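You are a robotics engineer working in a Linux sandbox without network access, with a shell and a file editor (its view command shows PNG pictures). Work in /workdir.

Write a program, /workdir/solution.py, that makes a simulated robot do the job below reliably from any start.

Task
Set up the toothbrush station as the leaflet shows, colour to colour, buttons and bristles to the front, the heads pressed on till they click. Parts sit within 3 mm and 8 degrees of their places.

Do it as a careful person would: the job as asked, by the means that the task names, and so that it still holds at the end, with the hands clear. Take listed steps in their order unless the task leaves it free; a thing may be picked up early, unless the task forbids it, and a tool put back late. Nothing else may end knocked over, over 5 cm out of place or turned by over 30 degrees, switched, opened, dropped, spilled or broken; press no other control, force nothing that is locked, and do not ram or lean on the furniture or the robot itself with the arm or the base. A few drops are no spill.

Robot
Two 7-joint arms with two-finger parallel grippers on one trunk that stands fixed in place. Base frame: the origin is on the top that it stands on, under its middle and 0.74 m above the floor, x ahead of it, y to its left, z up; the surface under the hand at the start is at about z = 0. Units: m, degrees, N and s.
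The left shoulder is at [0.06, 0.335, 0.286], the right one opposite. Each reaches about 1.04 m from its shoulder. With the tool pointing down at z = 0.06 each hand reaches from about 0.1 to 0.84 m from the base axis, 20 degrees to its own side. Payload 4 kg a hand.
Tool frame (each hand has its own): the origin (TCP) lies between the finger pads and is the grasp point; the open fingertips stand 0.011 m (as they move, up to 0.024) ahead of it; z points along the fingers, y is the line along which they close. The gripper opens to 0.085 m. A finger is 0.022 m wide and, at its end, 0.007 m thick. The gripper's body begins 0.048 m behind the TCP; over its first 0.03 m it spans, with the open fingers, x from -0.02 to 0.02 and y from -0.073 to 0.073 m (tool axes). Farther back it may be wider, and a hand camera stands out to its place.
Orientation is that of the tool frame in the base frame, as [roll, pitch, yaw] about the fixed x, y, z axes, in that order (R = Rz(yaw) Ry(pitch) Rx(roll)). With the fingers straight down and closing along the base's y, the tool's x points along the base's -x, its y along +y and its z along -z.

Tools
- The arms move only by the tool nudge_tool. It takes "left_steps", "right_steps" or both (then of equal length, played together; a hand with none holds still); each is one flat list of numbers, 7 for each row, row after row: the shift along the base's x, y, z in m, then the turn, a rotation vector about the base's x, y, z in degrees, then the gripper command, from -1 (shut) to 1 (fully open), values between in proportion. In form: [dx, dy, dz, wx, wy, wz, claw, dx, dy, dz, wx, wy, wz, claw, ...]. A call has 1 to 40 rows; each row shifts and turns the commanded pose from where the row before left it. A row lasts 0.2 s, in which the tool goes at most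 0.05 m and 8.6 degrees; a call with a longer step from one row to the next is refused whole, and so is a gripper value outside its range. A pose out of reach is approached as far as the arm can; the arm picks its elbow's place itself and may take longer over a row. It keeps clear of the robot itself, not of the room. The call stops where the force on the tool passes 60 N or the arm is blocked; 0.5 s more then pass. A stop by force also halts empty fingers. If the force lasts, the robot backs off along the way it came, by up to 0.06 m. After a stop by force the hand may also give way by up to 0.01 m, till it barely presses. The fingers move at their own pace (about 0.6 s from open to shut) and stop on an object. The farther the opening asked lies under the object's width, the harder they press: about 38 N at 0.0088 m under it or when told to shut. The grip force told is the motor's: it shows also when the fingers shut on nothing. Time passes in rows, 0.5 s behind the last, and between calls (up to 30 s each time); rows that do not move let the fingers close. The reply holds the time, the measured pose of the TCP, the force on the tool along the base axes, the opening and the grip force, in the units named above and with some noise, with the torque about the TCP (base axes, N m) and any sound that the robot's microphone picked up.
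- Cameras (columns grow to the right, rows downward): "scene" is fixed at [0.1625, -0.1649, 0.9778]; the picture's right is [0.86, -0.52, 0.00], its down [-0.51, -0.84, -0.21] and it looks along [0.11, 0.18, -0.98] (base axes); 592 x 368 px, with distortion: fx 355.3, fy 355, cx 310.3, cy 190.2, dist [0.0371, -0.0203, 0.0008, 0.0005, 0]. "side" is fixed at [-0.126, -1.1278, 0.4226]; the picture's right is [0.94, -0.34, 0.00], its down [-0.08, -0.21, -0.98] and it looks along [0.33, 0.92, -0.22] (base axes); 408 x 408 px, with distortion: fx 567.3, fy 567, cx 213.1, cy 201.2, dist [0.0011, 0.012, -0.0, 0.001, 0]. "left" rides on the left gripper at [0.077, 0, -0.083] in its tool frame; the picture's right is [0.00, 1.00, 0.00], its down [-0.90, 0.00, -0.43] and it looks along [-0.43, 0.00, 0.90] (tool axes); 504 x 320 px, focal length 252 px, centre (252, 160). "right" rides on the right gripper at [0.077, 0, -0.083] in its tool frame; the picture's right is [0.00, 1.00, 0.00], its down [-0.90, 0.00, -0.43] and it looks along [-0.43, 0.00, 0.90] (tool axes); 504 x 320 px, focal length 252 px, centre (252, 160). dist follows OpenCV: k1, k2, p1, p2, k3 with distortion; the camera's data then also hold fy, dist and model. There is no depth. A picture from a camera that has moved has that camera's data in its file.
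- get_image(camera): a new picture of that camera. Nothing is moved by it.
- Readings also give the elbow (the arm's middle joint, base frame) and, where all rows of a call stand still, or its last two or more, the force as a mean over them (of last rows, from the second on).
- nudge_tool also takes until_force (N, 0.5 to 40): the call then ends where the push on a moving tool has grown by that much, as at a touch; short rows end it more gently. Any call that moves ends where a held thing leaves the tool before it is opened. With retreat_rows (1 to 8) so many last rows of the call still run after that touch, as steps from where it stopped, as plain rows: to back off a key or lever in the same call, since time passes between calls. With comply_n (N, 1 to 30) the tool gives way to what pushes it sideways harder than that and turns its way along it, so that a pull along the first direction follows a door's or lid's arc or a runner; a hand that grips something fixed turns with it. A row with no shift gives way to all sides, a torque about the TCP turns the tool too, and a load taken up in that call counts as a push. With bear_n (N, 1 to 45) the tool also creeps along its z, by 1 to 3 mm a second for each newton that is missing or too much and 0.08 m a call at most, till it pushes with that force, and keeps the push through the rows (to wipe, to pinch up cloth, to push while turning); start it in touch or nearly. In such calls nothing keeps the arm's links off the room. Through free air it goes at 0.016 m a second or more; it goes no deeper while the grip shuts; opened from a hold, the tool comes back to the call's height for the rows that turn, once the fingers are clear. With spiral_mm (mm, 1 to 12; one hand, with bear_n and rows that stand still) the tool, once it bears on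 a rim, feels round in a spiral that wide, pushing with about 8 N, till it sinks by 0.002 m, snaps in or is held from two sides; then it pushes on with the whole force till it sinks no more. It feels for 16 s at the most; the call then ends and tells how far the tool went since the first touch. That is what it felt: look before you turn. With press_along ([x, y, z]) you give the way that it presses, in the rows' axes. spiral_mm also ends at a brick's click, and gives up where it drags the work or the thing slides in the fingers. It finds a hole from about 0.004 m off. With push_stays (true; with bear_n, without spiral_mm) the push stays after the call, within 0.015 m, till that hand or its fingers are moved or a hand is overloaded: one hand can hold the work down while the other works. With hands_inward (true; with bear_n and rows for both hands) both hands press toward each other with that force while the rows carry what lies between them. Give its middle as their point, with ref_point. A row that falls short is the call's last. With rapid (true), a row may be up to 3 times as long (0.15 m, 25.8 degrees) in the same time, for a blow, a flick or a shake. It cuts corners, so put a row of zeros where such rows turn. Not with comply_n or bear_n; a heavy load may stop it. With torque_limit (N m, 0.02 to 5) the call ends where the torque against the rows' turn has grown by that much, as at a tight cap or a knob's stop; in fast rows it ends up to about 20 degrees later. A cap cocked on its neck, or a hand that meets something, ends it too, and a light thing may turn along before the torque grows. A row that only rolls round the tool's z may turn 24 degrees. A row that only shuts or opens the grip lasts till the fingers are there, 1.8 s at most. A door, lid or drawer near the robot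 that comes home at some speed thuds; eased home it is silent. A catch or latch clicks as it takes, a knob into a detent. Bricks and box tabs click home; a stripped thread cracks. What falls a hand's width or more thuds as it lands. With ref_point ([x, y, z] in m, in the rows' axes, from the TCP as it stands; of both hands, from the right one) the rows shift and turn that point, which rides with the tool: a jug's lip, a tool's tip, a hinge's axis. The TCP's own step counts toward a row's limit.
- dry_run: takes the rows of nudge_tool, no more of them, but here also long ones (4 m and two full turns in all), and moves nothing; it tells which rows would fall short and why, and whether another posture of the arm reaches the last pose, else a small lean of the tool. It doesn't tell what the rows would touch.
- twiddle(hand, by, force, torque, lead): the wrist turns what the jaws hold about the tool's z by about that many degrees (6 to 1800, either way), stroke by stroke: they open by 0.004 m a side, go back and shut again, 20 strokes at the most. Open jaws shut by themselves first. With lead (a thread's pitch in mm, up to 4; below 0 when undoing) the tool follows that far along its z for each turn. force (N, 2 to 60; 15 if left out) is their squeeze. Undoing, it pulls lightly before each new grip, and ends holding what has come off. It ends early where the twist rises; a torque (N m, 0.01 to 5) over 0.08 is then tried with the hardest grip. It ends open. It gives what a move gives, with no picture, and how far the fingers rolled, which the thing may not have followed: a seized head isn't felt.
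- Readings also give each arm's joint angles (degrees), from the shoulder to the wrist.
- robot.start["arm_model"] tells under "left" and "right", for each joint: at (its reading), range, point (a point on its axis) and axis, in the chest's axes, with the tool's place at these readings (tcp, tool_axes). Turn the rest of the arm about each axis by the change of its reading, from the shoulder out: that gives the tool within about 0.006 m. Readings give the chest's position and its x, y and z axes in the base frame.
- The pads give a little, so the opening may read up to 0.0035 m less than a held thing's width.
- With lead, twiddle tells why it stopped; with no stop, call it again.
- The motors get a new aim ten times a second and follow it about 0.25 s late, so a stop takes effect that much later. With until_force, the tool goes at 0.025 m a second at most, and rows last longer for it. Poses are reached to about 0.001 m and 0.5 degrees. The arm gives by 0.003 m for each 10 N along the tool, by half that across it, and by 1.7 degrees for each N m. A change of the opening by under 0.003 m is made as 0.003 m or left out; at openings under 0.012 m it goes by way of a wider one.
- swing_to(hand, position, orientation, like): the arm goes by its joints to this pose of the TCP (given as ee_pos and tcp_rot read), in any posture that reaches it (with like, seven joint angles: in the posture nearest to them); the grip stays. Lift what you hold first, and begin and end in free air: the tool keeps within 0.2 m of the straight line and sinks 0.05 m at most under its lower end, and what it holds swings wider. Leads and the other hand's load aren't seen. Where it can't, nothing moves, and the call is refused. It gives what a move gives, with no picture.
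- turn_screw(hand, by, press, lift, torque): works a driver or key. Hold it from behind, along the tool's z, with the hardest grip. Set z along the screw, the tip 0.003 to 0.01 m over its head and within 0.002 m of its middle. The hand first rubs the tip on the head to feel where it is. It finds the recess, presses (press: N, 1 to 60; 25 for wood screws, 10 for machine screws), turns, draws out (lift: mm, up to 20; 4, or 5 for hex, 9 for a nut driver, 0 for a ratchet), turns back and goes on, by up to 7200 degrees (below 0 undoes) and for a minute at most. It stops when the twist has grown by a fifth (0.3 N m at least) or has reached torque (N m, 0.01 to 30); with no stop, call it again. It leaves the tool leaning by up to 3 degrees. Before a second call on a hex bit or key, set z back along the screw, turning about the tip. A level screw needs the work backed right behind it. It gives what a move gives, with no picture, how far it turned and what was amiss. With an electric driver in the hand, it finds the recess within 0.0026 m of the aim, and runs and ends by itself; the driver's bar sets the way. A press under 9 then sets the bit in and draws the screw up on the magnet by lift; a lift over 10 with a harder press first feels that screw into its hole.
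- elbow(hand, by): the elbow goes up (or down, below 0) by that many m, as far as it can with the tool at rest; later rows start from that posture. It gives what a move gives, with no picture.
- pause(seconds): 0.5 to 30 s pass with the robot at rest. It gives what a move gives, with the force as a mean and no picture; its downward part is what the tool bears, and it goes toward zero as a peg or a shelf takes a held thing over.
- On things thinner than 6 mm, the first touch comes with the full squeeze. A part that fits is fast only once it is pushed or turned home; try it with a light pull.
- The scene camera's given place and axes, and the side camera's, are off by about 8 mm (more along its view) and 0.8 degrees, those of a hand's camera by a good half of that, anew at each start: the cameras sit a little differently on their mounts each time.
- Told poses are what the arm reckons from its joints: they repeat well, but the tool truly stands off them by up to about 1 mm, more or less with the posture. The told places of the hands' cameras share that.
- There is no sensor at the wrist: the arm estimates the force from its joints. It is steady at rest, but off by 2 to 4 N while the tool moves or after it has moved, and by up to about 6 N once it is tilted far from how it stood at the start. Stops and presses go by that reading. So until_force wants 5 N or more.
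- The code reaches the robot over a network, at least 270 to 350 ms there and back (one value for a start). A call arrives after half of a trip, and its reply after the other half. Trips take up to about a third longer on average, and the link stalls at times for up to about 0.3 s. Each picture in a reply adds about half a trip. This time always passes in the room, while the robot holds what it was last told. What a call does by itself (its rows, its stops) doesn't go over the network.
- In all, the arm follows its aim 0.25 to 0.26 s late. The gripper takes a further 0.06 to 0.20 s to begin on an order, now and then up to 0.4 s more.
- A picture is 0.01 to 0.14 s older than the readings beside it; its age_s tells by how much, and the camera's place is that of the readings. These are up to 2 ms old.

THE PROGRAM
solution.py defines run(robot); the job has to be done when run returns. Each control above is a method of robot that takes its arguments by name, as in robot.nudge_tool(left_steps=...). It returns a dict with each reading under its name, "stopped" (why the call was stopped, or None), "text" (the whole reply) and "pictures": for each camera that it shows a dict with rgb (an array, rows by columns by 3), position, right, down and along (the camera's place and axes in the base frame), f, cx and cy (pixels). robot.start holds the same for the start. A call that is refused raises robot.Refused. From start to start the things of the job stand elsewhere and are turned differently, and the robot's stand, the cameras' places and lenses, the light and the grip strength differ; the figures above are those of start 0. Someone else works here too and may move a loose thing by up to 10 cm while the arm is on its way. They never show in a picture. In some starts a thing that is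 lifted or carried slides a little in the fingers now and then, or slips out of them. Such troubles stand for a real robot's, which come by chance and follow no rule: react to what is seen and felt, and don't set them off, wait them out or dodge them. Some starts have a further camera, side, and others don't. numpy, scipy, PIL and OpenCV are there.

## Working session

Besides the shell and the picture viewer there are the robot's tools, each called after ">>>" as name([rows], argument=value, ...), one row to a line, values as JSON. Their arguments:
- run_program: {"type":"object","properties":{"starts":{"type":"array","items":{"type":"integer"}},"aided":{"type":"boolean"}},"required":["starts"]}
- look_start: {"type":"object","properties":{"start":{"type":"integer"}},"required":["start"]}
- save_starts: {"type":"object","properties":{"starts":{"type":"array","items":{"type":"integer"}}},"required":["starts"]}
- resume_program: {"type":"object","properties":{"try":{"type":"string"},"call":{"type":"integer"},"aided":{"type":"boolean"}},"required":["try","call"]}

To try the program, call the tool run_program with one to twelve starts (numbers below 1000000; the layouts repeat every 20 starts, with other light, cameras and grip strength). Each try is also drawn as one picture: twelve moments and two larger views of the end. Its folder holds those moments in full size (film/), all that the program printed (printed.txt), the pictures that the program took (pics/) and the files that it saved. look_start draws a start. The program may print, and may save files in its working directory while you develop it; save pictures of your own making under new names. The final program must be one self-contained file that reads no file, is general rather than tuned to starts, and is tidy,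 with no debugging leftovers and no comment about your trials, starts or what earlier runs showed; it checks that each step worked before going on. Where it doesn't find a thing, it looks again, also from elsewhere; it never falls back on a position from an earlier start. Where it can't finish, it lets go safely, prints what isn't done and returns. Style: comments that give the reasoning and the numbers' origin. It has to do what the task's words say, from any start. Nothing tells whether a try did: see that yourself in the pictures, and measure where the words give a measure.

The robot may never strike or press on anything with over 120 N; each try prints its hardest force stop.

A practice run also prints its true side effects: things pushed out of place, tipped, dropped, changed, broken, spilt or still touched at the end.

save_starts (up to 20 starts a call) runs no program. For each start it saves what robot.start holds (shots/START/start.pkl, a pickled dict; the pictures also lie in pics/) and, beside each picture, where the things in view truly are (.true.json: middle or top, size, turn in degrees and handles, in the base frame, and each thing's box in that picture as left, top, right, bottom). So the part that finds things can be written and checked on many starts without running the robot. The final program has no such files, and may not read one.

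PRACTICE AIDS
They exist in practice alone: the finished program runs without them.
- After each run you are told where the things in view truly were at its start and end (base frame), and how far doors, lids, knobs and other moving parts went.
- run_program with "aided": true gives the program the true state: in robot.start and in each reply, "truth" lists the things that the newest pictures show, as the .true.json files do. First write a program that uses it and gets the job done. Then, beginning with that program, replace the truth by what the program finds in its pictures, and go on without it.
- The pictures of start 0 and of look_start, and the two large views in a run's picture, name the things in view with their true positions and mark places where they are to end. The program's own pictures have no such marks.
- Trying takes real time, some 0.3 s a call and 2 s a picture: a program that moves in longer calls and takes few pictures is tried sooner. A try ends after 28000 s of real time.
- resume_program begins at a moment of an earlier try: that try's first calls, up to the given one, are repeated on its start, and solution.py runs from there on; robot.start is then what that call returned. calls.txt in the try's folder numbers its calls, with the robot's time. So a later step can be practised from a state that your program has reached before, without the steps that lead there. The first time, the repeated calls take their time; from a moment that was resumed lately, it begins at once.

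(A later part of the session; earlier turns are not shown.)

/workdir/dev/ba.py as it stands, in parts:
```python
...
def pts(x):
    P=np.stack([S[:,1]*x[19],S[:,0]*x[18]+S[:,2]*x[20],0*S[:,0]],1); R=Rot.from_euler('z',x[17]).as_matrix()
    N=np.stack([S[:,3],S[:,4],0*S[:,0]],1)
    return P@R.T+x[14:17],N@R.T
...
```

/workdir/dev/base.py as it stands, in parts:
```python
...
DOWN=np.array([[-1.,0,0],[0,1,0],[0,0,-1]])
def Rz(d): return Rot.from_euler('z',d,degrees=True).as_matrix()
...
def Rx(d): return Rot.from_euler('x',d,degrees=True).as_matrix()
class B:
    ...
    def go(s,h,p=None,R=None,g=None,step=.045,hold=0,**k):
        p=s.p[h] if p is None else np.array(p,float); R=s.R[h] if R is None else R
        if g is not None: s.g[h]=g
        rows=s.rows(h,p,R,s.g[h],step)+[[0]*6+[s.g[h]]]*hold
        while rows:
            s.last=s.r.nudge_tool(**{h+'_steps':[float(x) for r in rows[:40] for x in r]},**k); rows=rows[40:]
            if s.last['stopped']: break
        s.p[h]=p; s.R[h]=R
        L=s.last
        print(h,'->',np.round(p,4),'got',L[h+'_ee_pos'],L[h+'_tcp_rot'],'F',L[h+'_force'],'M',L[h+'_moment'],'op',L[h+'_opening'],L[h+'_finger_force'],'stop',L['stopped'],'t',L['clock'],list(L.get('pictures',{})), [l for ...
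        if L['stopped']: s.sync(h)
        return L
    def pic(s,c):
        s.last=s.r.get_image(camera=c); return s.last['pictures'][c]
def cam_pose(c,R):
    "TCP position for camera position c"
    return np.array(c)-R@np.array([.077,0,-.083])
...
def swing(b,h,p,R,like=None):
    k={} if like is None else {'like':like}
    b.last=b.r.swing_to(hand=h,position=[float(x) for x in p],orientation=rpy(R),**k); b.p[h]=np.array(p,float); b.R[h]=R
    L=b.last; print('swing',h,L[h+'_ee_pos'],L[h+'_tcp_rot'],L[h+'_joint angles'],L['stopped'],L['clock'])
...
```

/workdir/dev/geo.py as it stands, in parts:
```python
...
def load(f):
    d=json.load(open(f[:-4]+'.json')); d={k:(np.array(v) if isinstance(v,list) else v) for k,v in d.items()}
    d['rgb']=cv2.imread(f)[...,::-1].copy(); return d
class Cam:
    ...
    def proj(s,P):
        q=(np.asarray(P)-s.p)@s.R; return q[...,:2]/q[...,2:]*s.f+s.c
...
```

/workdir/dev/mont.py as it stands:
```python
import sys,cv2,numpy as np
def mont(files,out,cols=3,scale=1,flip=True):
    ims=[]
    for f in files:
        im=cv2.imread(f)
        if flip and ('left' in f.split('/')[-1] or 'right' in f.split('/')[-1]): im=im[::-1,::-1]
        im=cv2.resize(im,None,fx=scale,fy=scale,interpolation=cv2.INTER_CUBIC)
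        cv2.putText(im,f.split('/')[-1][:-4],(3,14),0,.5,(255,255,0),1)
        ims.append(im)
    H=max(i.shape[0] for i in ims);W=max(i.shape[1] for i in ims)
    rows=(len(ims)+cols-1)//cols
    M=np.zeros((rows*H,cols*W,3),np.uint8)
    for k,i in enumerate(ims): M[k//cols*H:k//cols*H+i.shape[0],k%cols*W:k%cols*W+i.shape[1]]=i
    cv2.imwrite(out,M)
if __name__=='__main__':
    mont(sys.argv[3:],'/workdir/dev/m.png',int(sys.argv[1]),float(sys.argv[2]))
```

View /workdir/dev/m.png

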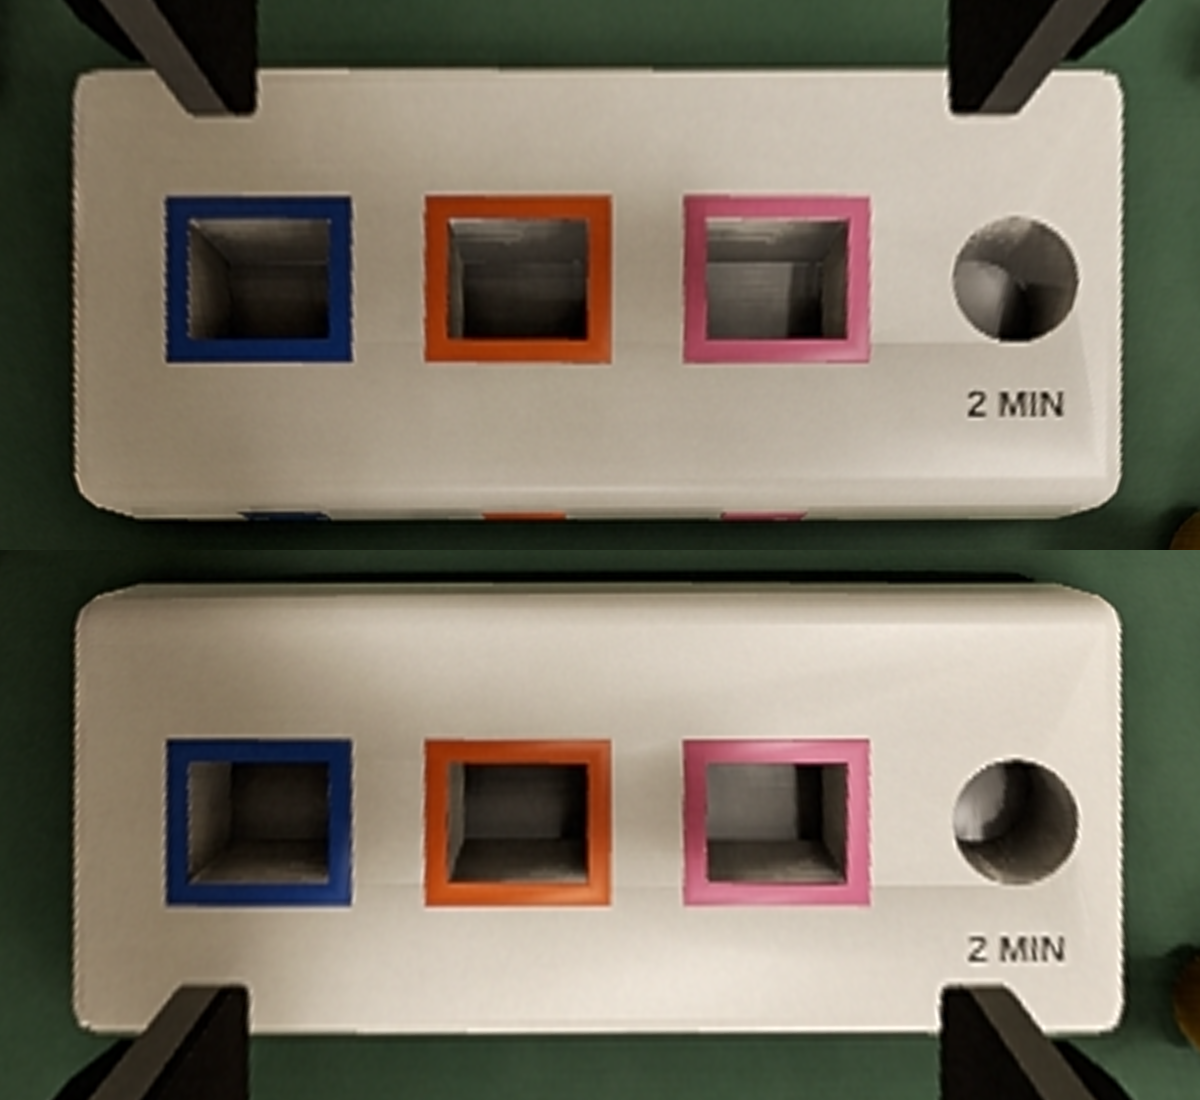

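```bash
cd /workdir; cat >> dev/ba.py <<'E'
np.set_printoptions(suppress=True,linewidth=200)
def mk(free):
    def full(y):
        z=x0.copy(); z[free]=y; return z
    def res(y):
        z=full(y); P,_=pts(z); out=[]
        for p,h,(ok,q,n) in zip(pics,hs,obs):
            c=Cam(p,z[7*h:7*h+7]); u=(c.proj(P)-c.c)/c.f; u=u*(1+z[23+h]*(u**2).sum(1))[:,None]*c.f+c.c
            out.append((((u-q)*n).sum(1)+z[21+h])[ok])
        return np.concatenate(out)
    r=least_squares(res,x0[free],loss='cauchy',f_scale=.3,x_scale=1e-3); z=full(r.x); print(np.median(abs(r.fun)).round(3),r.cost.round(1),np.round(z*1e3,2)); return z
x0=np.r_[x,0,0,0,0]; x0[[6,13]]=0
A=list(range(25))
mk([i for i in A if i not in(6,13,23,24)]); mk([i for i in A if i not in(23,24)]); mk([i for i in A if i not in(6,13)]); mk(A)
E
python3 dev/ba.py | tail -4
```

```text
0.191 45.0 [   0.79   -1.03    5.79    2.14    4.4    -4.6     0.     -2.59    2.39    2.09  -10.14   -3.35   -4.31    0.    299.63  -53.52   32.66   -0.27   52.2    16.66   18.75 -226.48 -473.75  -19.97
  -49.94]
0.186 43.4 [   0.74   -3.83   12.03   -5.04    4.84   -4.74  -27.82   -2.6    -0.41    6.02  -17.67   -3.64   -3.96  -20.48  299.65  -53.26   29.05   -0.36   53.12   16.85   18.95 -118.21 -351.21  -39.51
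  -49.14]
```

```bash
cd /workdir; python3 dev/ba.py | tail -8
```

```text
0.179 48.1 [   0.78   -1.16    5.15    1.64    4.43   -4.11    0.     -2.55    2.44    1.29   -9.68   -3.34   -4.8     0.    299.64  -53.56   32.58   -0.71   52.19   16.64   18.68 -156.24 -430.59    0.
    0.  ]
0.179 48.0 [   0.77   -1.63    6.06    0.44    4.5    -3.95   -4.73   -2.55    1.98    1.85  -10.85   -3.39   -4.69   -2.83  299.65  -53.52   31.98   -0.85   52.33   16.68   18.72 -139.11 -420.58    0.
    0.  ]
0.191 45.0 [   0.79   -1.03    5.79    2.14    4.4    -4.6     0.     -2.59    2.39    2.09  -10.14   -3.35   -4.31    0.    299.63  -53.52   32.66   -0.27   52.2    16.66   18.75 -226.48 -473.75  -19.97
  -49.94]
0.186 43.4 [   0.74   -3.83   12.03   -5.04    4.84   -4.74  -27.82   -2.6    -0.41    6.02  -17.67   -3.64   -3.96  -20.48  299.65  -53.26   29.05   -0.36   53.12   16.85   18.95 -118.21 -351.21  -39.51
  -49.14]
```

```bash
cd /workdir; sed -i "s/,list(L.get('pictures',{})), \[l for l in.*\]\])$/,[l for l in L['text'].split('\\\\n') if not l.startswith(('left_','right_','chest','clock'))])/" dev/base.py; python3 - <<'E'
import re
s=open('/workdir/dev/base.py').read()
i=s.index("        print(h,'->'"); j=s.index("\n",i)
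s=s[:i]+"""        print(h,'->',np.round(p,4),'got',L[h+'_ee_pos'],L[h+'_tcp_rot'],'F',L[h+'_force'],'M',L[h+'_moment'],'op',L[h+'_opening'],L[h+'_finger_force'],'t',L['clock'],[l for l in L['text'].split('\\n') if not l.startswith(('left_','right_','chest','clock'))] or '')"""+s[j:]
s+='''
def claw(w): return w/0.085*2-1
def tr(b,name,near=None):
    c=[t for t in b.last.get('truth',[]) if name in t['name']]
    if near is not None: c.sort(key=lambda t:np.linalg.norm(np.array(t['centre'])-near))
    return c[0] if c else None
def show(b,name):
    print('   TRUE',[(t['name'],t['centre'],t['yaw'],t['tilt']) for t in b.last.get('truth',[]) if name in t['name']])
'''
open('/workdir/dev/base.py','w').write(s)
E
cat > dev/e3.py <<'E'
def run(robot):
    b=B(robot)
    b.go('left',[.33,.155,.25],DOWN)
    b.go('right',[.33,-.2,.3],DOWN)
    b.go('right',[.33,-.2,.3],Rz(-90)@DOWN)
    RS=Rx(70)@Rz(90)@DOWN   # camera on top, looking to +y
    b.go('right',[.33,-.2,.3],Rz(-179)@DOWN)
    b.go('right',[.33,-.2,.3],Rz(90)@DOWN)
    b.go('right',[.33,-.12,.25],RS)
    print(b.last['right_joint angles'])
    RS=Rx(90)@Rz(90)@DOWN
    b.go('right',[.33,-.12,.25],RS)
    def view(p,turns=(0,90),d=.13):
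        # right camera looks level at p
        b.go('right',cam_pose(np.array(p)+[0,-d,0.02],RS),RS)
        for t in turns:
            b.go('left',None,Rz(t)@DOWN,hold=2); b.pic('right'); b.pic('left')
        b.go('left',None,DOWN)
    b.go('left',[.37,.155,.2],DOWN,g=claw(.05))
    b.go('left',[.37,.155,.125]); b.pic('left'); b.go('left',g=-1); b.go('left',[.37,.155,.2]); show(b,'pink brush h')
    b.go('left',[.3,.07,.33]); 
    view([.3,.07,.23],d=.17)
    b.go('left',[.37,.155,.2]); b.go('left',[.37,.155,.145]); b.go('left',[.37,.155,.124],until_force=8); b.go('left',g=claw(.05)); b.go('left',[.37,.155,.22]); show(b,'pink brush h')
    b.go('left',[.2,.085,.22]);b.go('left',[.153,.085,.06],g=claw(.04)); b.go('left',[.153,.085,.026]); b.pic('left');b.go('left',g=-1); b.go('left',[.153,.085,.1]); show(b,'blue brush r')
    b.go('left',[.25,.07,.25]);b.go('left',[.3,.07,.25])
    view([.3,.07,.2],d=.16)
    b.go('left',[.25,.12,.2]); b.go('left',[.25,.12,.036]); b.go('left',g=claw(.04)); b.go('left',[.25,.12,.25]);b.go('left',[.3,.15,.3])
    b.go('right',[.3,-.2,.3],Rz(90)@DOWN); b.go('right',None,Rz(179)@DOWN); b.go('right',None,Rz(-90)@DOWN); b.go('right',None,DOWN)
    LS=Rx(-90)@Rz(-90)@DOWN
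    b.go('left',None,Rz(90)@DOWN); b.go('left',None,Rz(180)@DOWN); b.go('left',None,Rz(-90)@DOWN); b.go('left',[.3,.15,.27],LS,g=1)
    def view(p,turns=(0,-90),d=.13):
        b.go('left',cam_pose(np.array(p)+[0,d,0.02],LS),LS)
        for t in turns:
            b.go('right',None,Rz(t)@DOWN,hold=2); b.pic('left'); b.pic('right')
        b.go('right',None,DOWN)
    b.go('right',[.3595,-.235,.15],g=claw(.035)); b.go('right',[.3595,-.235,.11]); b.pic('right');b.go('right',[.3655,-.235,.11]);b.go('right',[.3655,-.235,.085]); b.go('right',g=-1); b.go('right',[.3655,-.235,.2]); show(b,'head')
    b.go('right',[.3,-.1,.3]); view([.3,-.1,.24],d=.16)
    b.go('right',[.3655,-.235,.2]);b.go('right',[.3655,-.235,.086]); b.go('right',g=claw(.035)); b.go('right',[.3655,-.235,.2]); show(b,'head')
    b.go('right',[.247,-.215,.2],g=claw(.05)); b.go('right',[.247,-.215,.095]); b.go('right',g=-1); b.go('right',[.247,-.215,.2]); show(b,'timer')
    b.go('right',[.3,-.1,.3]); view([.3,-.1,.24],d=.16)
    b.go('right',[.247,-.215,.2]); b.go('right',[.247,-.215,.096]); b.go('right',g=claw(.05)); b.go('right',[.247,-.215,.2]); show(b,'timer')
E
cat dev/base.py dev/e3.py > solution.py
```

```text
(no output)
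```

>>> run_program(starts=[0], aided=true)

```text
start 0: the program ran to its end; ended at 164 s after 92 calls; force stops 0; side effects: none; picture: runs/005_start0/film.png
truly, at the start (base frame, m): blue brush handle middle [0.37, 0.09, 0.084], turned -90.0 degrees; blue brush ring middle [0.153, 0.085, 0.005], turned -23.0 degrees; orange brush handle middle [0.37, 0.22, 0.084], turned -90.0 degrees; orange brush ring middle [0.194, -0.071, 0.014], turned -56.0 degrees; pink brush handle middle [0.37, 0.155, 0.084], turned -90.0 degrees; pink brush ring middle [0.201, -0.131, 0.014], turned 56.0 degrees; sand timer middle [0.247, -0.215, 0.047], turned 74.0 degrees; sonic brush head middle [0.362, -0.235, 0.044], turned -90.0 degrees; sonic brush head middle [0.362, -0.295, 0.044], turned -90.0 degrees; sonic brush head middle [0.362, -0.355, 0.044], turned -90.0 degrees; toothbrush leaflet middle [0.58, 0.029, 0.133], turned -87.0 degrees; toothbrush station middle [0.3, -0.07, 0.021], turned -90.0 degrees; green work board middle [0.31, -0.07, 0.012], turned -90.0 degrees
truly, at the end (base frame, m): blue brush handle middle [0.37, 0.09, 0.084], turned -90.0 degrees; blue brush ring middle [0.249, 0.12, 0.014], turned -22.0 degrees; orange brush handle middle [0.37, 0.22, 0.084], turned -90.0 degrees; orange brush ring middle [0.194, -0.071, 0.014], turned -56.0 degrees; pink brush handle middle [0.432, 0.154, 0.042], turned -91.0 degrees; pink brush ring middle [0.201, -0.131, 0.014], turned 56.0 degrees; sand timer middle [0.247, -0.216, 0.047], turned 76.0 degrees; sonic brush head middle [0.362, -0.235, 0.044], turned -90.0 degrees; sonic brush head middle [0.362, -0.295, 0.044], turned -90.0 degrees; sonic brush head middle [0.362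, -0.355, 0.044], turned -90.0 degrees; toothbrush station middle [0.3, -0.07, 0.021], turned -90.0 degrees; green work board middle [0.31, -0.07, 0.012], turned -90.0 degrees; toothbrush leaflet middle [0.582, 0.029, 0.133], turned -87.0 degrees
[-0.21, -0.24, 0.27] op 0.0235 37.9 t 145.5 ["right joints allow a turn about the tool's z of: [310.0, -110.0]", 'hardest press of base, trunk or arm so far: 33 N', 'stops so far: 1']
left -> [ 0.3   -0.023  0.337] got [0.2996, -0.0226, 0.3372] [-136.4, 90.0, 133.6] F [0.0, 0.0, 2.0] M [0.24, -0.4, 0.15] op 0.0853 0.0 t 146.6 ["left joints allow a turn about the tool's z of: [180.0, -170.0]", 'hardest press of base, trunk or arm so far: 33 N', 'stops so far: 1']
right -> [ 0.3 -0.1  0.3] got [0.3002, -0.1, 0.3] [-179.8, -0.2, 179.9] F [-1.6, 2.1, 1.4] M [-0.27, -0.22, 0.31] op 0.0235 37.8 t 148.1 ["right joints allow a turn about the tool's z of: [310.0, -110.0]", 'hardest press of base, trunk or arm so far: 33 N', 'stops so far: 1']
right -> [ 0.3 -0.1  0.3] got [0.3001, -0.1003, 0.3] [-179.7, -0.2, 90.0] F [-0.7, 2.0, 0.9] M [0.01, -0.07, 0.19] op 0.0235 37.5 t 152.9 ["right joints allow a turn about the tool's z of: [220.0, -200.0]", 'hardest press of base, trunk or arm so far: 33 N', 'stops so far: 1']
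right -> [ 0.3 -0.1  0.3] got [0.3, -0.0998, 0.3001] [-179.7, -0.3, 179.8] F [-1.6, 1.3, 1.6] M [-0.02, -0.13, 0.11] op 0.0235 37.9 t 157.4 ["right joints allow a turn about the tool's z of: [310.0, -110.0]", 'hardest press of base, trunk or arm so far: 33 N', 'stops so far: 1']
right -> [ 0.247 -0.215  0.2  ] got [0.2466, -0.2143, 0.2004] [-179.7, -0.2, 179.6] F [-0.1, 1.7, 1.3] M [-0.06, 0.08, 0.08] op 0.0235 37.7 t 159.3 ["right joints allow a turn about the tool's z of: [360.0, -20.0]", 'hardest press of base, trunk or arm so far: 33 N', 'stops so far: 1']
right -> [ 0.247 -0.215  0.096] got [0.2473, -0.2146, 0.0965] [-179.7, -0.2, 179.6] F [-1.1, 0.0, 1.1] M [0.26, -0.12, 0.18] op 0.0235 38.0 t 160.8 ["right joints allow a turn about the tool's z of: [360.0, -140.0]", 'hardest press of base, trunk or arm so far: 33 N', 'stops so far: 1']
right -> [ 0.247 -0.215  0.096] got [0.2472, -0.2147, 0.0966] [-179.7, -0.2, 179.7] F [-0.8, 0.1, 1.0] M [0.24, -0.1, 0.18] op 0.05 0.1 t 162.3 ["right joints allow a turn about the tool's z of: [360.0, -140.0]", 'hardest press of base, trunk or arm so far: 33 N', 'stops so far: 1']
right -> [ 0.247 -0.215  0.2  ] got [0.2471, -0.2146, 0.1995] [-179.7, -0.1, 179.7] F [0.1, 0.6, 0.2] M [0.04, 0.1, 0.16] op 0.05 0.0 t 163.8 ["right joints allow a turn about the tool's z of: [360.0, -20.0]", 'hardest press of base, trunk or arm so far: 33 N', 'stops so far: 1']
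   TRUE [('sand timer', [0.247, -0.216, 0.047], 76.0, 0)]
```

```bash
cd /workdir; sed -i "s/if not l.startswith(('left_','right_','chest','clock'))\]/if not l.startswith(('left_','right_','chest','clock','hardest','stops so')) and 'joints allow' not in l]/" dev/base.py; sed -E "s/[\"'][a-z]+ joints allow[^\"]*\"//; s/, 'hardest.*//; s/ M \[[^]]*\]//" runs/005_start0/printed.txt | cut -c1-260 | sed -n '8,30p'; grep TRUE runs/005_start0/printed.txt;  python3 dev/mont.py 4 1 $(ls runs/005_start0/pics/*.png | tail -n +5 | head -20)
```

```text
right -> [ 0.33 -0.12  0.25] got [0.33, -0.1201, 0.2496] [-63.8, 90.0, 26.0] F [-0.8, 0.6, 1.5] op 0.0853 0.1 t 17.2 []
left -> [0.37  0.155 0.2  ] got [0.3696, 0.1545, 0.1998] [-180.0, -0.2, 179.9] F [0.3, 0.9, 0.4] op 0.0503 0.0 t 18.5 []
left -> [0.37  0.155 0.125] got [0.3697, 0.1547, 0.1251] [-180.0, -0.1, 180.0] F [1.0, 0.8, -0.6] op 0.0503 0.1 t 19.8 []
left -> [0.37  0.155 0.125] got [0.3697, 0.1545, 0.1255] [-180.0, 0.0, -180.0] F [1.1, 0.8, -0.6] op 0.0269 38.1 t 22.4 []
left -> [0.37  0.155 0.2  ] got [0.3694, 0.1553, 0.2003] [-179.9, 0.1, -180.0] F [0.8, -0.1, -0.3] op 0.0048 2.8 t 23.9 [, 'stopped in row 2 (left hand): the held thing left the tool; the commanded pose is now the measured one']
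   TRUE [('pink brush handle', [0.432, 0.154, 0.042], -91.0, 82)]
left -> [0.3  0.07 0.33] got [0.2994, 0.0706, 0.3296] [-179.9, 0.1, 179.9] F [0.8, 1.0, -0.2] op 0.0 30.6 t 25.7 []
right -> [ 0.3   -0.017  0.327] got [0.2996, -0.0166, 0.3264] [163.8, 89.7, -106.3] F [-0.8, 1.2, 1.1] op 0.0853 0.0 t 27.2 []
left -> [0.3  0.07 0.33] got [0.2993, 0.0706, 0.3297] [-179.9, 0.1, -180.0] F [0.6, 1.0, -0.1] op 0.0 31.0 t 28.7 []
left -> [0.3  0.07 0.33] got [0.2999, 0.0705, 0.3297] [-179.9, 0.1, -90.1] F [-0.5, -0.3, -0.3] op 0.0 30.5 t 33.5 []
left -> [0.3  0.07 0.33] got [0.2999, 0.0706, 0.33] [-179.9, 0.0, 179.9] F [-0.4, 0.3, -0.5] op 0.0 30.7 t 38.0 []
left -> [0.37  0.155 0.2  ] got [0.3695, 0.1552, 0.1992] [-179.9, -0.1, -179.9] F [1.1, 0.4, 0.4] op 0.0 30.6 t 39.9 []
left -> [0.37  0.155 0.145] got [0.37, 0.1553, 0.1445] [-180.0, -0.1, -179.9] F [0.1, 1.1, 1.5] op 0.0 30.8 t 41.2 []
left -> [0.37  0.155 0.124] got [0.3699, 0.1549, 0.1232] [-179.9, -0.1, -179.9] F [0.6, 1.5, 0.8] op 0.0 30.3 t 43.0 []
left -> [0.37  0.155 0.124] got [0.3701, 0.1549, 0.1236] [-179.9, 0.0, -179.9] F [0.5, 1.6, 1.0] op 0.0503 0.1 t 44.6 []
left -> [0.37  0.155 0.22 ] got [0.3696, 0.1547, 0.22] [-179.8, 0.1, 180.0] F [0.4, 1.4, 0.3] op 0.0503 0.1 t 46.1 []
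   TRUE [('pink brush handle', [0.432, 0.154, 0.042], -91.0, 82)]
left -> [0.2   0.085 0.22 ] got [0.1991, 0.0846, 0.2194] [-180.0, 0.3, -179.9] F [0.1, 1.1, 0.7] op 0.0503 0.1 t 48.0 []
left -> [0.153 0.085 0.06 ] got [0.1523, 0.0853, 0.0598] [-180.0, -0.1, -179.9] F [0.3, 1.3, 1.2] op 0.0405 0.0 t 49.7 []
left -> [0.153 0.085 0.026] got [0.1529, 0.0849, 0.0256] [-180.0, -0.1, -179.9] F [-0.3, 0.9, 0.9] op 0.0405 0.1 t 50.8 []
left -> [0.153 0.085 0.026] got [0.1528, 0.0849, 0.0258] [-179.9, 0.0, -179.9] F [-0.4, 0.7, 0.7] op 0.0177 37.4 t 52.9 []
left -> [0.153 0.085 0.1  ] got [0.1526, 0.085, 0.1003] [-179.9, 0.0, -179.8] F [0.1, 0.1, 1.0] op 0.0177 37.5 t 54.3 []
   TRUE [('blue brush ring', [0.153, 0.085, 0.079], -22.0, 180)]
   TRUE [('pink brush handle', [0.432, 0.154, 0.042], -91.0, 82)]
   TRUE [('pink brush handle', [0.432, 0.154, 0.042], -91.0, 82)]
   TRUE [('blue brush ring', [0.153, 0.085, 0.079], -22.0, 180)]
   TRUE [('sonic brush head', [0.363, -0.235, 0.159], -90.0, 0), ('sonic brush head', [0.362, -0.295, 0.044], -90.0, 0), ('sonic brush head', [0.362, -0.355, 0.044], -90.0, 0)]
   TRUE [('sonic brush head', [0.362, -0.235, 0.044], -90.0, 0), ('sonic brush head', [0.362, -0.295, 0.044], -90.0, 0), ('sonic brush head', [0.362, -0.355, 0.044], -90.0, 0)]
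   TRUE [('sand timer', [0.247, -0.216, 0.153], 74.0, 1)]
   TRUE [('sand timer', [0.247, -0.216, 0.047], 76.0, 0)]
```

View /workdir/dev/m.png

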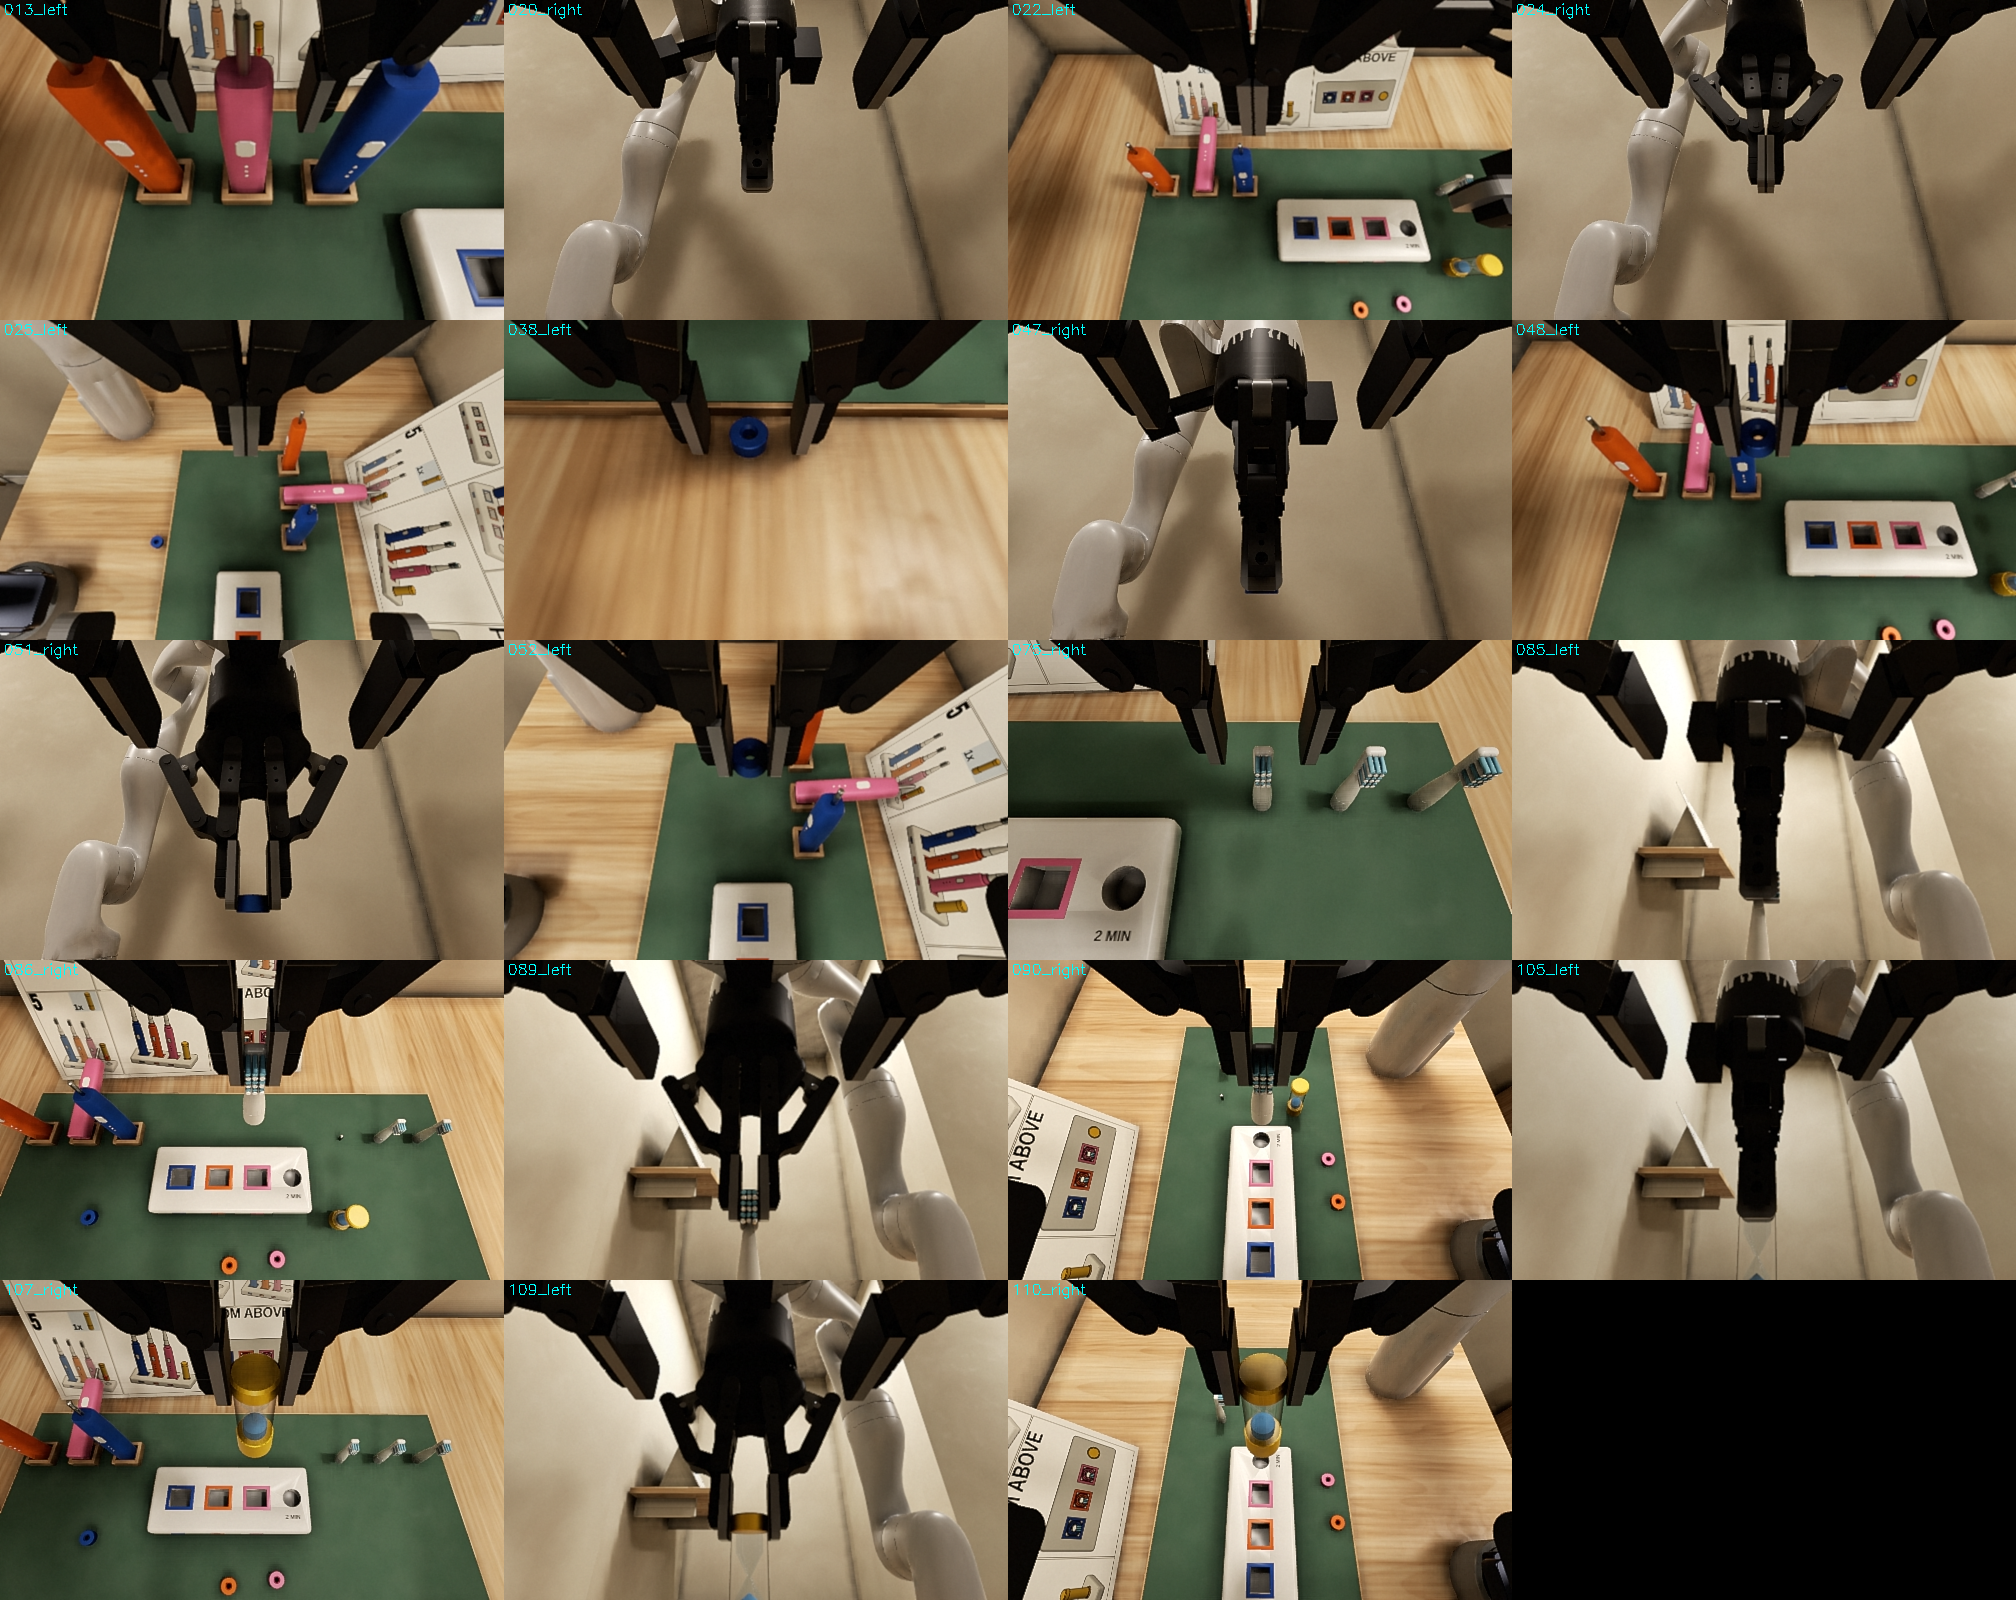

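```bash
cd /workdir; cat >> dev/geo.py <<'E'
def section(cam,o,a,b,ar,br,res,gamma=1,grid=.01):
    "plane o+a*s+b*t; columns s, rows t (downwards)"
    s=np.arange(ar[0],ar[1],res); t=np.arange(br[0],br[1],res); S,T=np.meshgrid(s,t)
    uv=cam.proj(np.array(o)+S[...,None]*np.array(a)+T[...,None]*np.array(b)).astype(np.float32)
    im=cv2.remap(cam.rgb,uv[...,0],uv[...,1],cv2.INTER_CUBIC); im=(255*(im/255.)**gamma).astype(np.uint8)
    for v in np.arange(np.ceil(ar[0]/grid)*grid,ar[1],grid):
        k=int(round((v-ar[0])/res)); 
        if k<im.shape[1]: im[::4,k]=(0,255,255); cv2.putText(im,str(int(round(v*1e3))),(k-8,10),0,.35,(255,0,0),1)
    for v in np.arange(np.ceil(br[0]/grid)*grid,br[1],grid):
        k=int(round((v-br[0])/res)); 
        if k<im.shape[0]: im[k,::4]=(0,255,255); cv2.putText(im,str(int(round(v*1e3))),(0,k+3),0,.35,(255,0,0),1)
    return im
E
python3 - <<'E'
import sys; sys.path.insert(0,'/workdir/dev')
from geo import *
x=np.load('/workdir/dev/corr0.npy'); cr=np.array([.78,-1.16,5.15,1.64,4.43,-4.11])*1e-3; cl=np.array([-2.55,2.44,1.29,-9.68,-3.34,-4.8])*1e-3
P='/workdir/runs/005_start0/pics/'
o=[section(Cam(load(P+f),c),p,[1,0,0],[0,0,-1],(-.12,.12),(-.22,.04),.0004,.5,.02) for f,c,p in(('047_right.png',cr,[.3,.07,.25]),('051_right.png',cr,[.3,.07,.25]),('085_left.png',cl,[.3,-.1,.3]))]
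cv2.imwrite('/workdir/dev/m.png',np.hstack(o)[...,::-1])
E
```

```text
(no output)
```

View /workdir/dev/m.png

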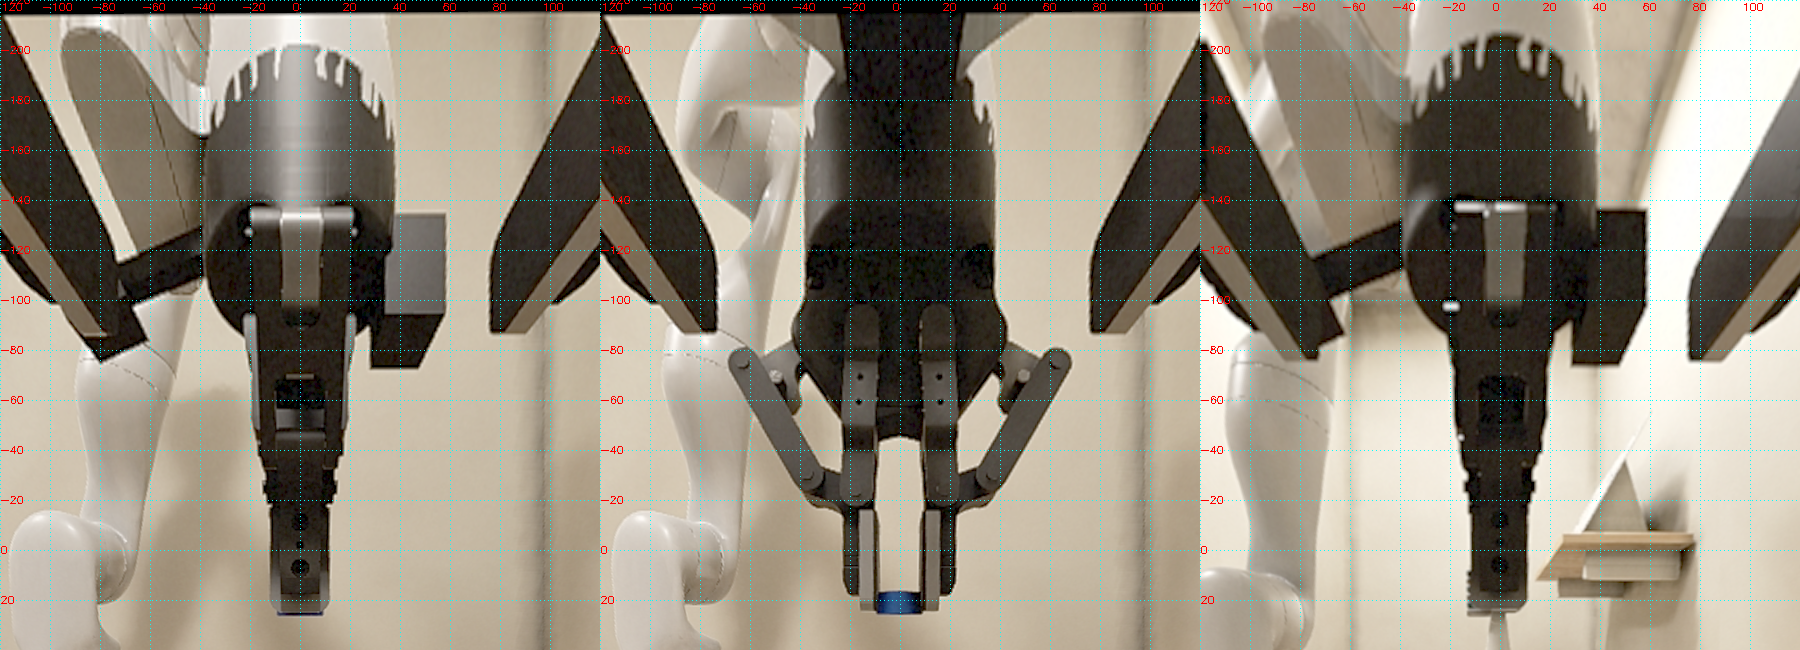

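```bash
cd /workdir; cat > dev/e4.py <<'E'
def run(robot):
    b=B(robot); b.pic('scene')
    S=np.array(tr(b,'station')['centre']); S[2]=0
    sock={'blue':S+[0,.068,0],'orange':S+[0,.016,0],'pink':S+[0,-.036,0]}
    swing(b,'left',[.33,S[1]+.2,.3],DOWN,[0,10,-30,100,10,70,150])
    b.go('right',[.33,-.3,.3],DOWN)
    Z=lambda p,z: np.array([p[0],p[1],z])
    for c in('pink','orange','blue'):
        p=tr(b,c+' brush h')['centre']
        b.go('left',Z(p,.2),g=claw(.045)); b.go('left',Z(p,.135)); b.go('left',g=-1); b.go('left',Z(p,.175)); show(b,c+' brush h')
        b.go('left',[S[0],p[1],.175]); b.go('left',Z(sock[c],.175)); b.go('left',Z(sock[c],.164),hold=2); show(b,c+' brush h'); b.pic('left')
        b.go('left',Z(sock[c],.13),until_force=8); show(b,c+' brush h'); b.go('left',g=claw(.036)); b.go('left',Z(sock[c],.22)); show(b,c+' brush h')
    for c in('pink','orange','blue'):
        p=tr(b,c+' brush r')['centre']
        b.go('left',Z(p,.22),g=claw(.035)); b.go('left',Z(p,p[2]+.021)); b.go('left',g=-1); b.go('left',Z(p,.21)); show(b,c+' brush r')
        b.go('left',Z(sock[c],.21)); b.go('left',Z(sock[c],.2),hold=2); show(b,c+' brush r'); b.pic('left')
        b.go('left',Z(sock[c],.155),until_force=8); show(b,c+' brush r'); b.go('left',g=claw(.03)); b.go('left',Z(sock[c],.22)); show(b,c+' brush r')
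    b.pic('left');b.go('left',[.3,.3,.3])
    for k,c in enumerate(('blue','orange','pink')):
        p=S+[.0655,-.165-.06*k,0]
        b.go('right',Z(p,.15),g=claw(.03)); b.go('right',Z(p,.055)); b.pic('right'); b.go('right',g=-1); b.go('right',Z(p,.24)); show(b,'head')
        b.go('right',Z(sock[c],.24)); b.go('right',Z(sock[c],.218),hold=2); b.pic('right'); show(b,'head')
        b.go('right',Z(sock[c],.18),until_force=8); show(b,'head'); 
        b.go('right',Z(sock[c],.18),until_force=20); show(b,'head'); 
        b.go('right',Z(sock[c],.18),until_force=25); show(b,'head'); 
        b.go('right',g=claw(.022)); b.go('right',Z(sock[c],.26)); show(b,'head');  b.pic('right'); b.go('right',Z(p,.26))
    b.pic('side')
E
cat dev/base.py dev/e4.py > solution.py; cat > dev/pp.sh <<'E'
#!/bin/bash
sed -E "s/ M \[[^]]*\]//; s/sonic brush //g; s/ brush / /g; s/-?1(80\.0|79\.[0-9])/~/g" $1/printed.txt | cut -c1-${2:-300}
E
chmod +x dev/pp.sh
```

```text
(no output)
```

>>> run_program(starts=[1], aided=true)

```text
start 1: the program ran to its end; ended at 187 s after 114 calls; force stops 0; side effects: none; picture: runs/006_start1/film.png
truly, at the start (base frame, m): blue brush handle middle [0.42, 0.19, 0.084], turned -90.0 degrees; blue brush ring middle [0.201, 0.287, 0.005], turned -110.0 degrees; orange brush handle middle [0.42, 0.32, 0.084], turned -90.0 degrees; orange brush ring middle [0.242, 0.192, 0.014], turned 153.0 degrees; pink brush handle middle [0.42, 0.255, 0.084], turned -90.0 degrees; pink brush ring middle [0.199, 0.186, 0.005], turned 22.0 degrees; sand timer middle [0.243, -0.257, 0.047], turned -36.0 degrees; sonic brush head middle [0.412, -0.135, 0.044], turned -90.0 degrees; sonic brush head middle [0.412, -0.195, 0.044], turned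 -90.0 degrees; sonic brush head middle [0.412, -0.255, 0.044], turned -90.0 degrees; toothbrush station middle [0.35, 0.03, 0.021], turned -90.0 degrees; green work board middle [0.36, 0.03, 0.012], turned -90.0 degrees; toothbrush leaflet middle [0.631, 0.096, 0.133], turned -86.0 degrees
truly, at the end (base frame, m): blue brush handle middle [0.345, 0.095, 0.084], turned -89.0 degrees; blue brush ring middle [0.166, 0.281, 0.005], turned -110.0 degrees; orange brush handle middle [0.378, 0.113, 0.085], turned -87.0 degrees; orange brush ring middle [0.206, -0.037, 0.014], turned 156.0 degrees; pink brush handle middle [0.324, -0.23, 0.092], turned -87.0 degrees; pink brush ring middle [0.166, 0.176, 0.005], turned 10.0 degrees; sand timer middle [0.228, -0.486, 0.047], turned -33.0 degrees; sonic brush head middle [0.391, -0.356, 0.044], turned -87.0 degrees; sonic brush head middle [0.394, -0.416, 0.044], turned -87.0 degrees; sonic brush head middle [0.397, -0.476, 0.044], turned -87.0 degrees; toothbrush station middle [0.321, -0.194, 0.021], turned -87.0 degrees; green work board middle [0.331, -0.194, 0.012], turned -87.0 degrees; toothbrush leaflet middle [0.631, 0.096, 0.133], turned -86.0 degrees
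 0.055 ] got [0.4155, -0.2547, 0.0553] [180.0, 0.0, -180.0] F [0.1, -0.1, -0.1] M [-0.09, -0.17, 0.21] op 0.0 33.9 t 168.5 
right -> [ 0.4155 -0.255   0.24  ] got [0.4155, -0.2548, 0.2401] [180.0, 0.0, -180.0] F [-0.3, 1.0, 0.6] M [-0.31, -0.27, 0.25] op 0.0 34.3 t 170.5 
   TRUE [('sonic brush head', [0.391, -0.356, 0.044], -87.0, 0), ('sonic brush head', [0.394, -0.416, 0.044], -87.0, 0), ('sonic brush head', [0.397, -0.476, 0.044], -87.0, 0)]
right -> [ 0.35  -0.006  0.24 ] got [0.3504, -0.0064, 0.2397] [180.0, 0.0, -180.0] F [-0.5, -1.4, 0.7] M [0.13, -0.12, 0.09] op 0.0 34.5 t 173.3 
right -> [ 0.35  -0.006  0.218] got [0.35, -0.0057, 0.2177] [180.0, 0.0, -180.0] F [0.2, -1.0, 0.0] M [0.16, 0.01, 0.12] op 0.0 34.5 t 175.4 
   TRUE [('sonic brush head', [0.391, -0.356, 0.044], -87.0, 0), ('sonic brush head', [0.394, -0.416, 0.044], -87.0, 0), ('sonic brush head', [0.397, -0.476, 0.044], -87.0, 0)]
right -> [ 0.35  -0.006  0.18 ] got [0.3497, -0.0057, 0.1796] [180.0, 0.0, -180.0] F [-0.3, -0.2, 0.9] M [0.03, -0.03, 0.08] op 0.0 34.0 t 178.3 
   TRUE [('sonic brush head', [0.391, -0.356, 0.044], -87.0, 0), ('sonic brush head', [0.394, -0.416, 0.044], -87.0, 0), ('sonic brush head', [0.397, -0.476, 0.044], -87.0, 0)]
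right -> [ 0.35  -0.006  0.18 ] got [0.3497, -0.0058, 0.1799] [180.0, 0.0, -180.0] F [-0.2, -0.1, 0.8] M [0.03, -0.04, 0.07] op 0.0 34.6 t 179.3 
   TRUE [('sonic brush head', [0.391, -0.356, 0.044], -87.0, 0), ('sonic brush head', [0.394, -0.416, 0.044], -87.0, 0), ('sonic brush head', [0.397, -0.476, 0.044], -87.0, 0)]
right -> [ 0.35  -0.006  0.18 ] got [0.3497, -0.0058, 0.1798] [180.0, 0.0, -180.0] F [-0.2, -0.2, 0.8] M [0.03, -0.03, 0.07] op 0.0 34.8 t 180.3 
   TRUE [('sonic brush head', [0.391, -0.356, 0.044], -87.0, 0), ('sonic brush head', [0.394, -0.416, 0.044], -87.0, 0), ('sonic brush head', [0.397, -0.476, 0.044], -87.0, 0)]
right -> [ 0.35  -0.006  0.18 ] got [0.3497, -0.0058, 0.1798] [180.0, 0.0, -180.0] F [-0.2, -0.2, 0.8] M [0.04, -0.03, 0.08] op 0.022 0.1 t 181.8 
right -> [ 0.35  -0.006  0.26 ] got [0.3501, -0.0061, 0.2595] [179.9, 0.0, 179.9] F [0.3, -0.3, 0.1] M [0.05, -0.12, 0.2] op 0.022 0.0 t 183.2 
   TRUE [('sonic brush head', [0.391, -0.356, 0.044], -87.0, 0), ('sonic brush head', [0.394, -0.416, 0.044], -87.0, 0), ('sonic brush head', [0.397, -0.476, 0.044], -87.0, 0)]
right -> [ 0.4155 -0.255   0.26  ] got [0.4155, -0.2542, 0.2598] [180.0, 0.0, -180.0] F [0.2, 0.8, 0.6] M [-0.24, 0.08, 0.07] op 0.022 0.0 t 186.4
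```

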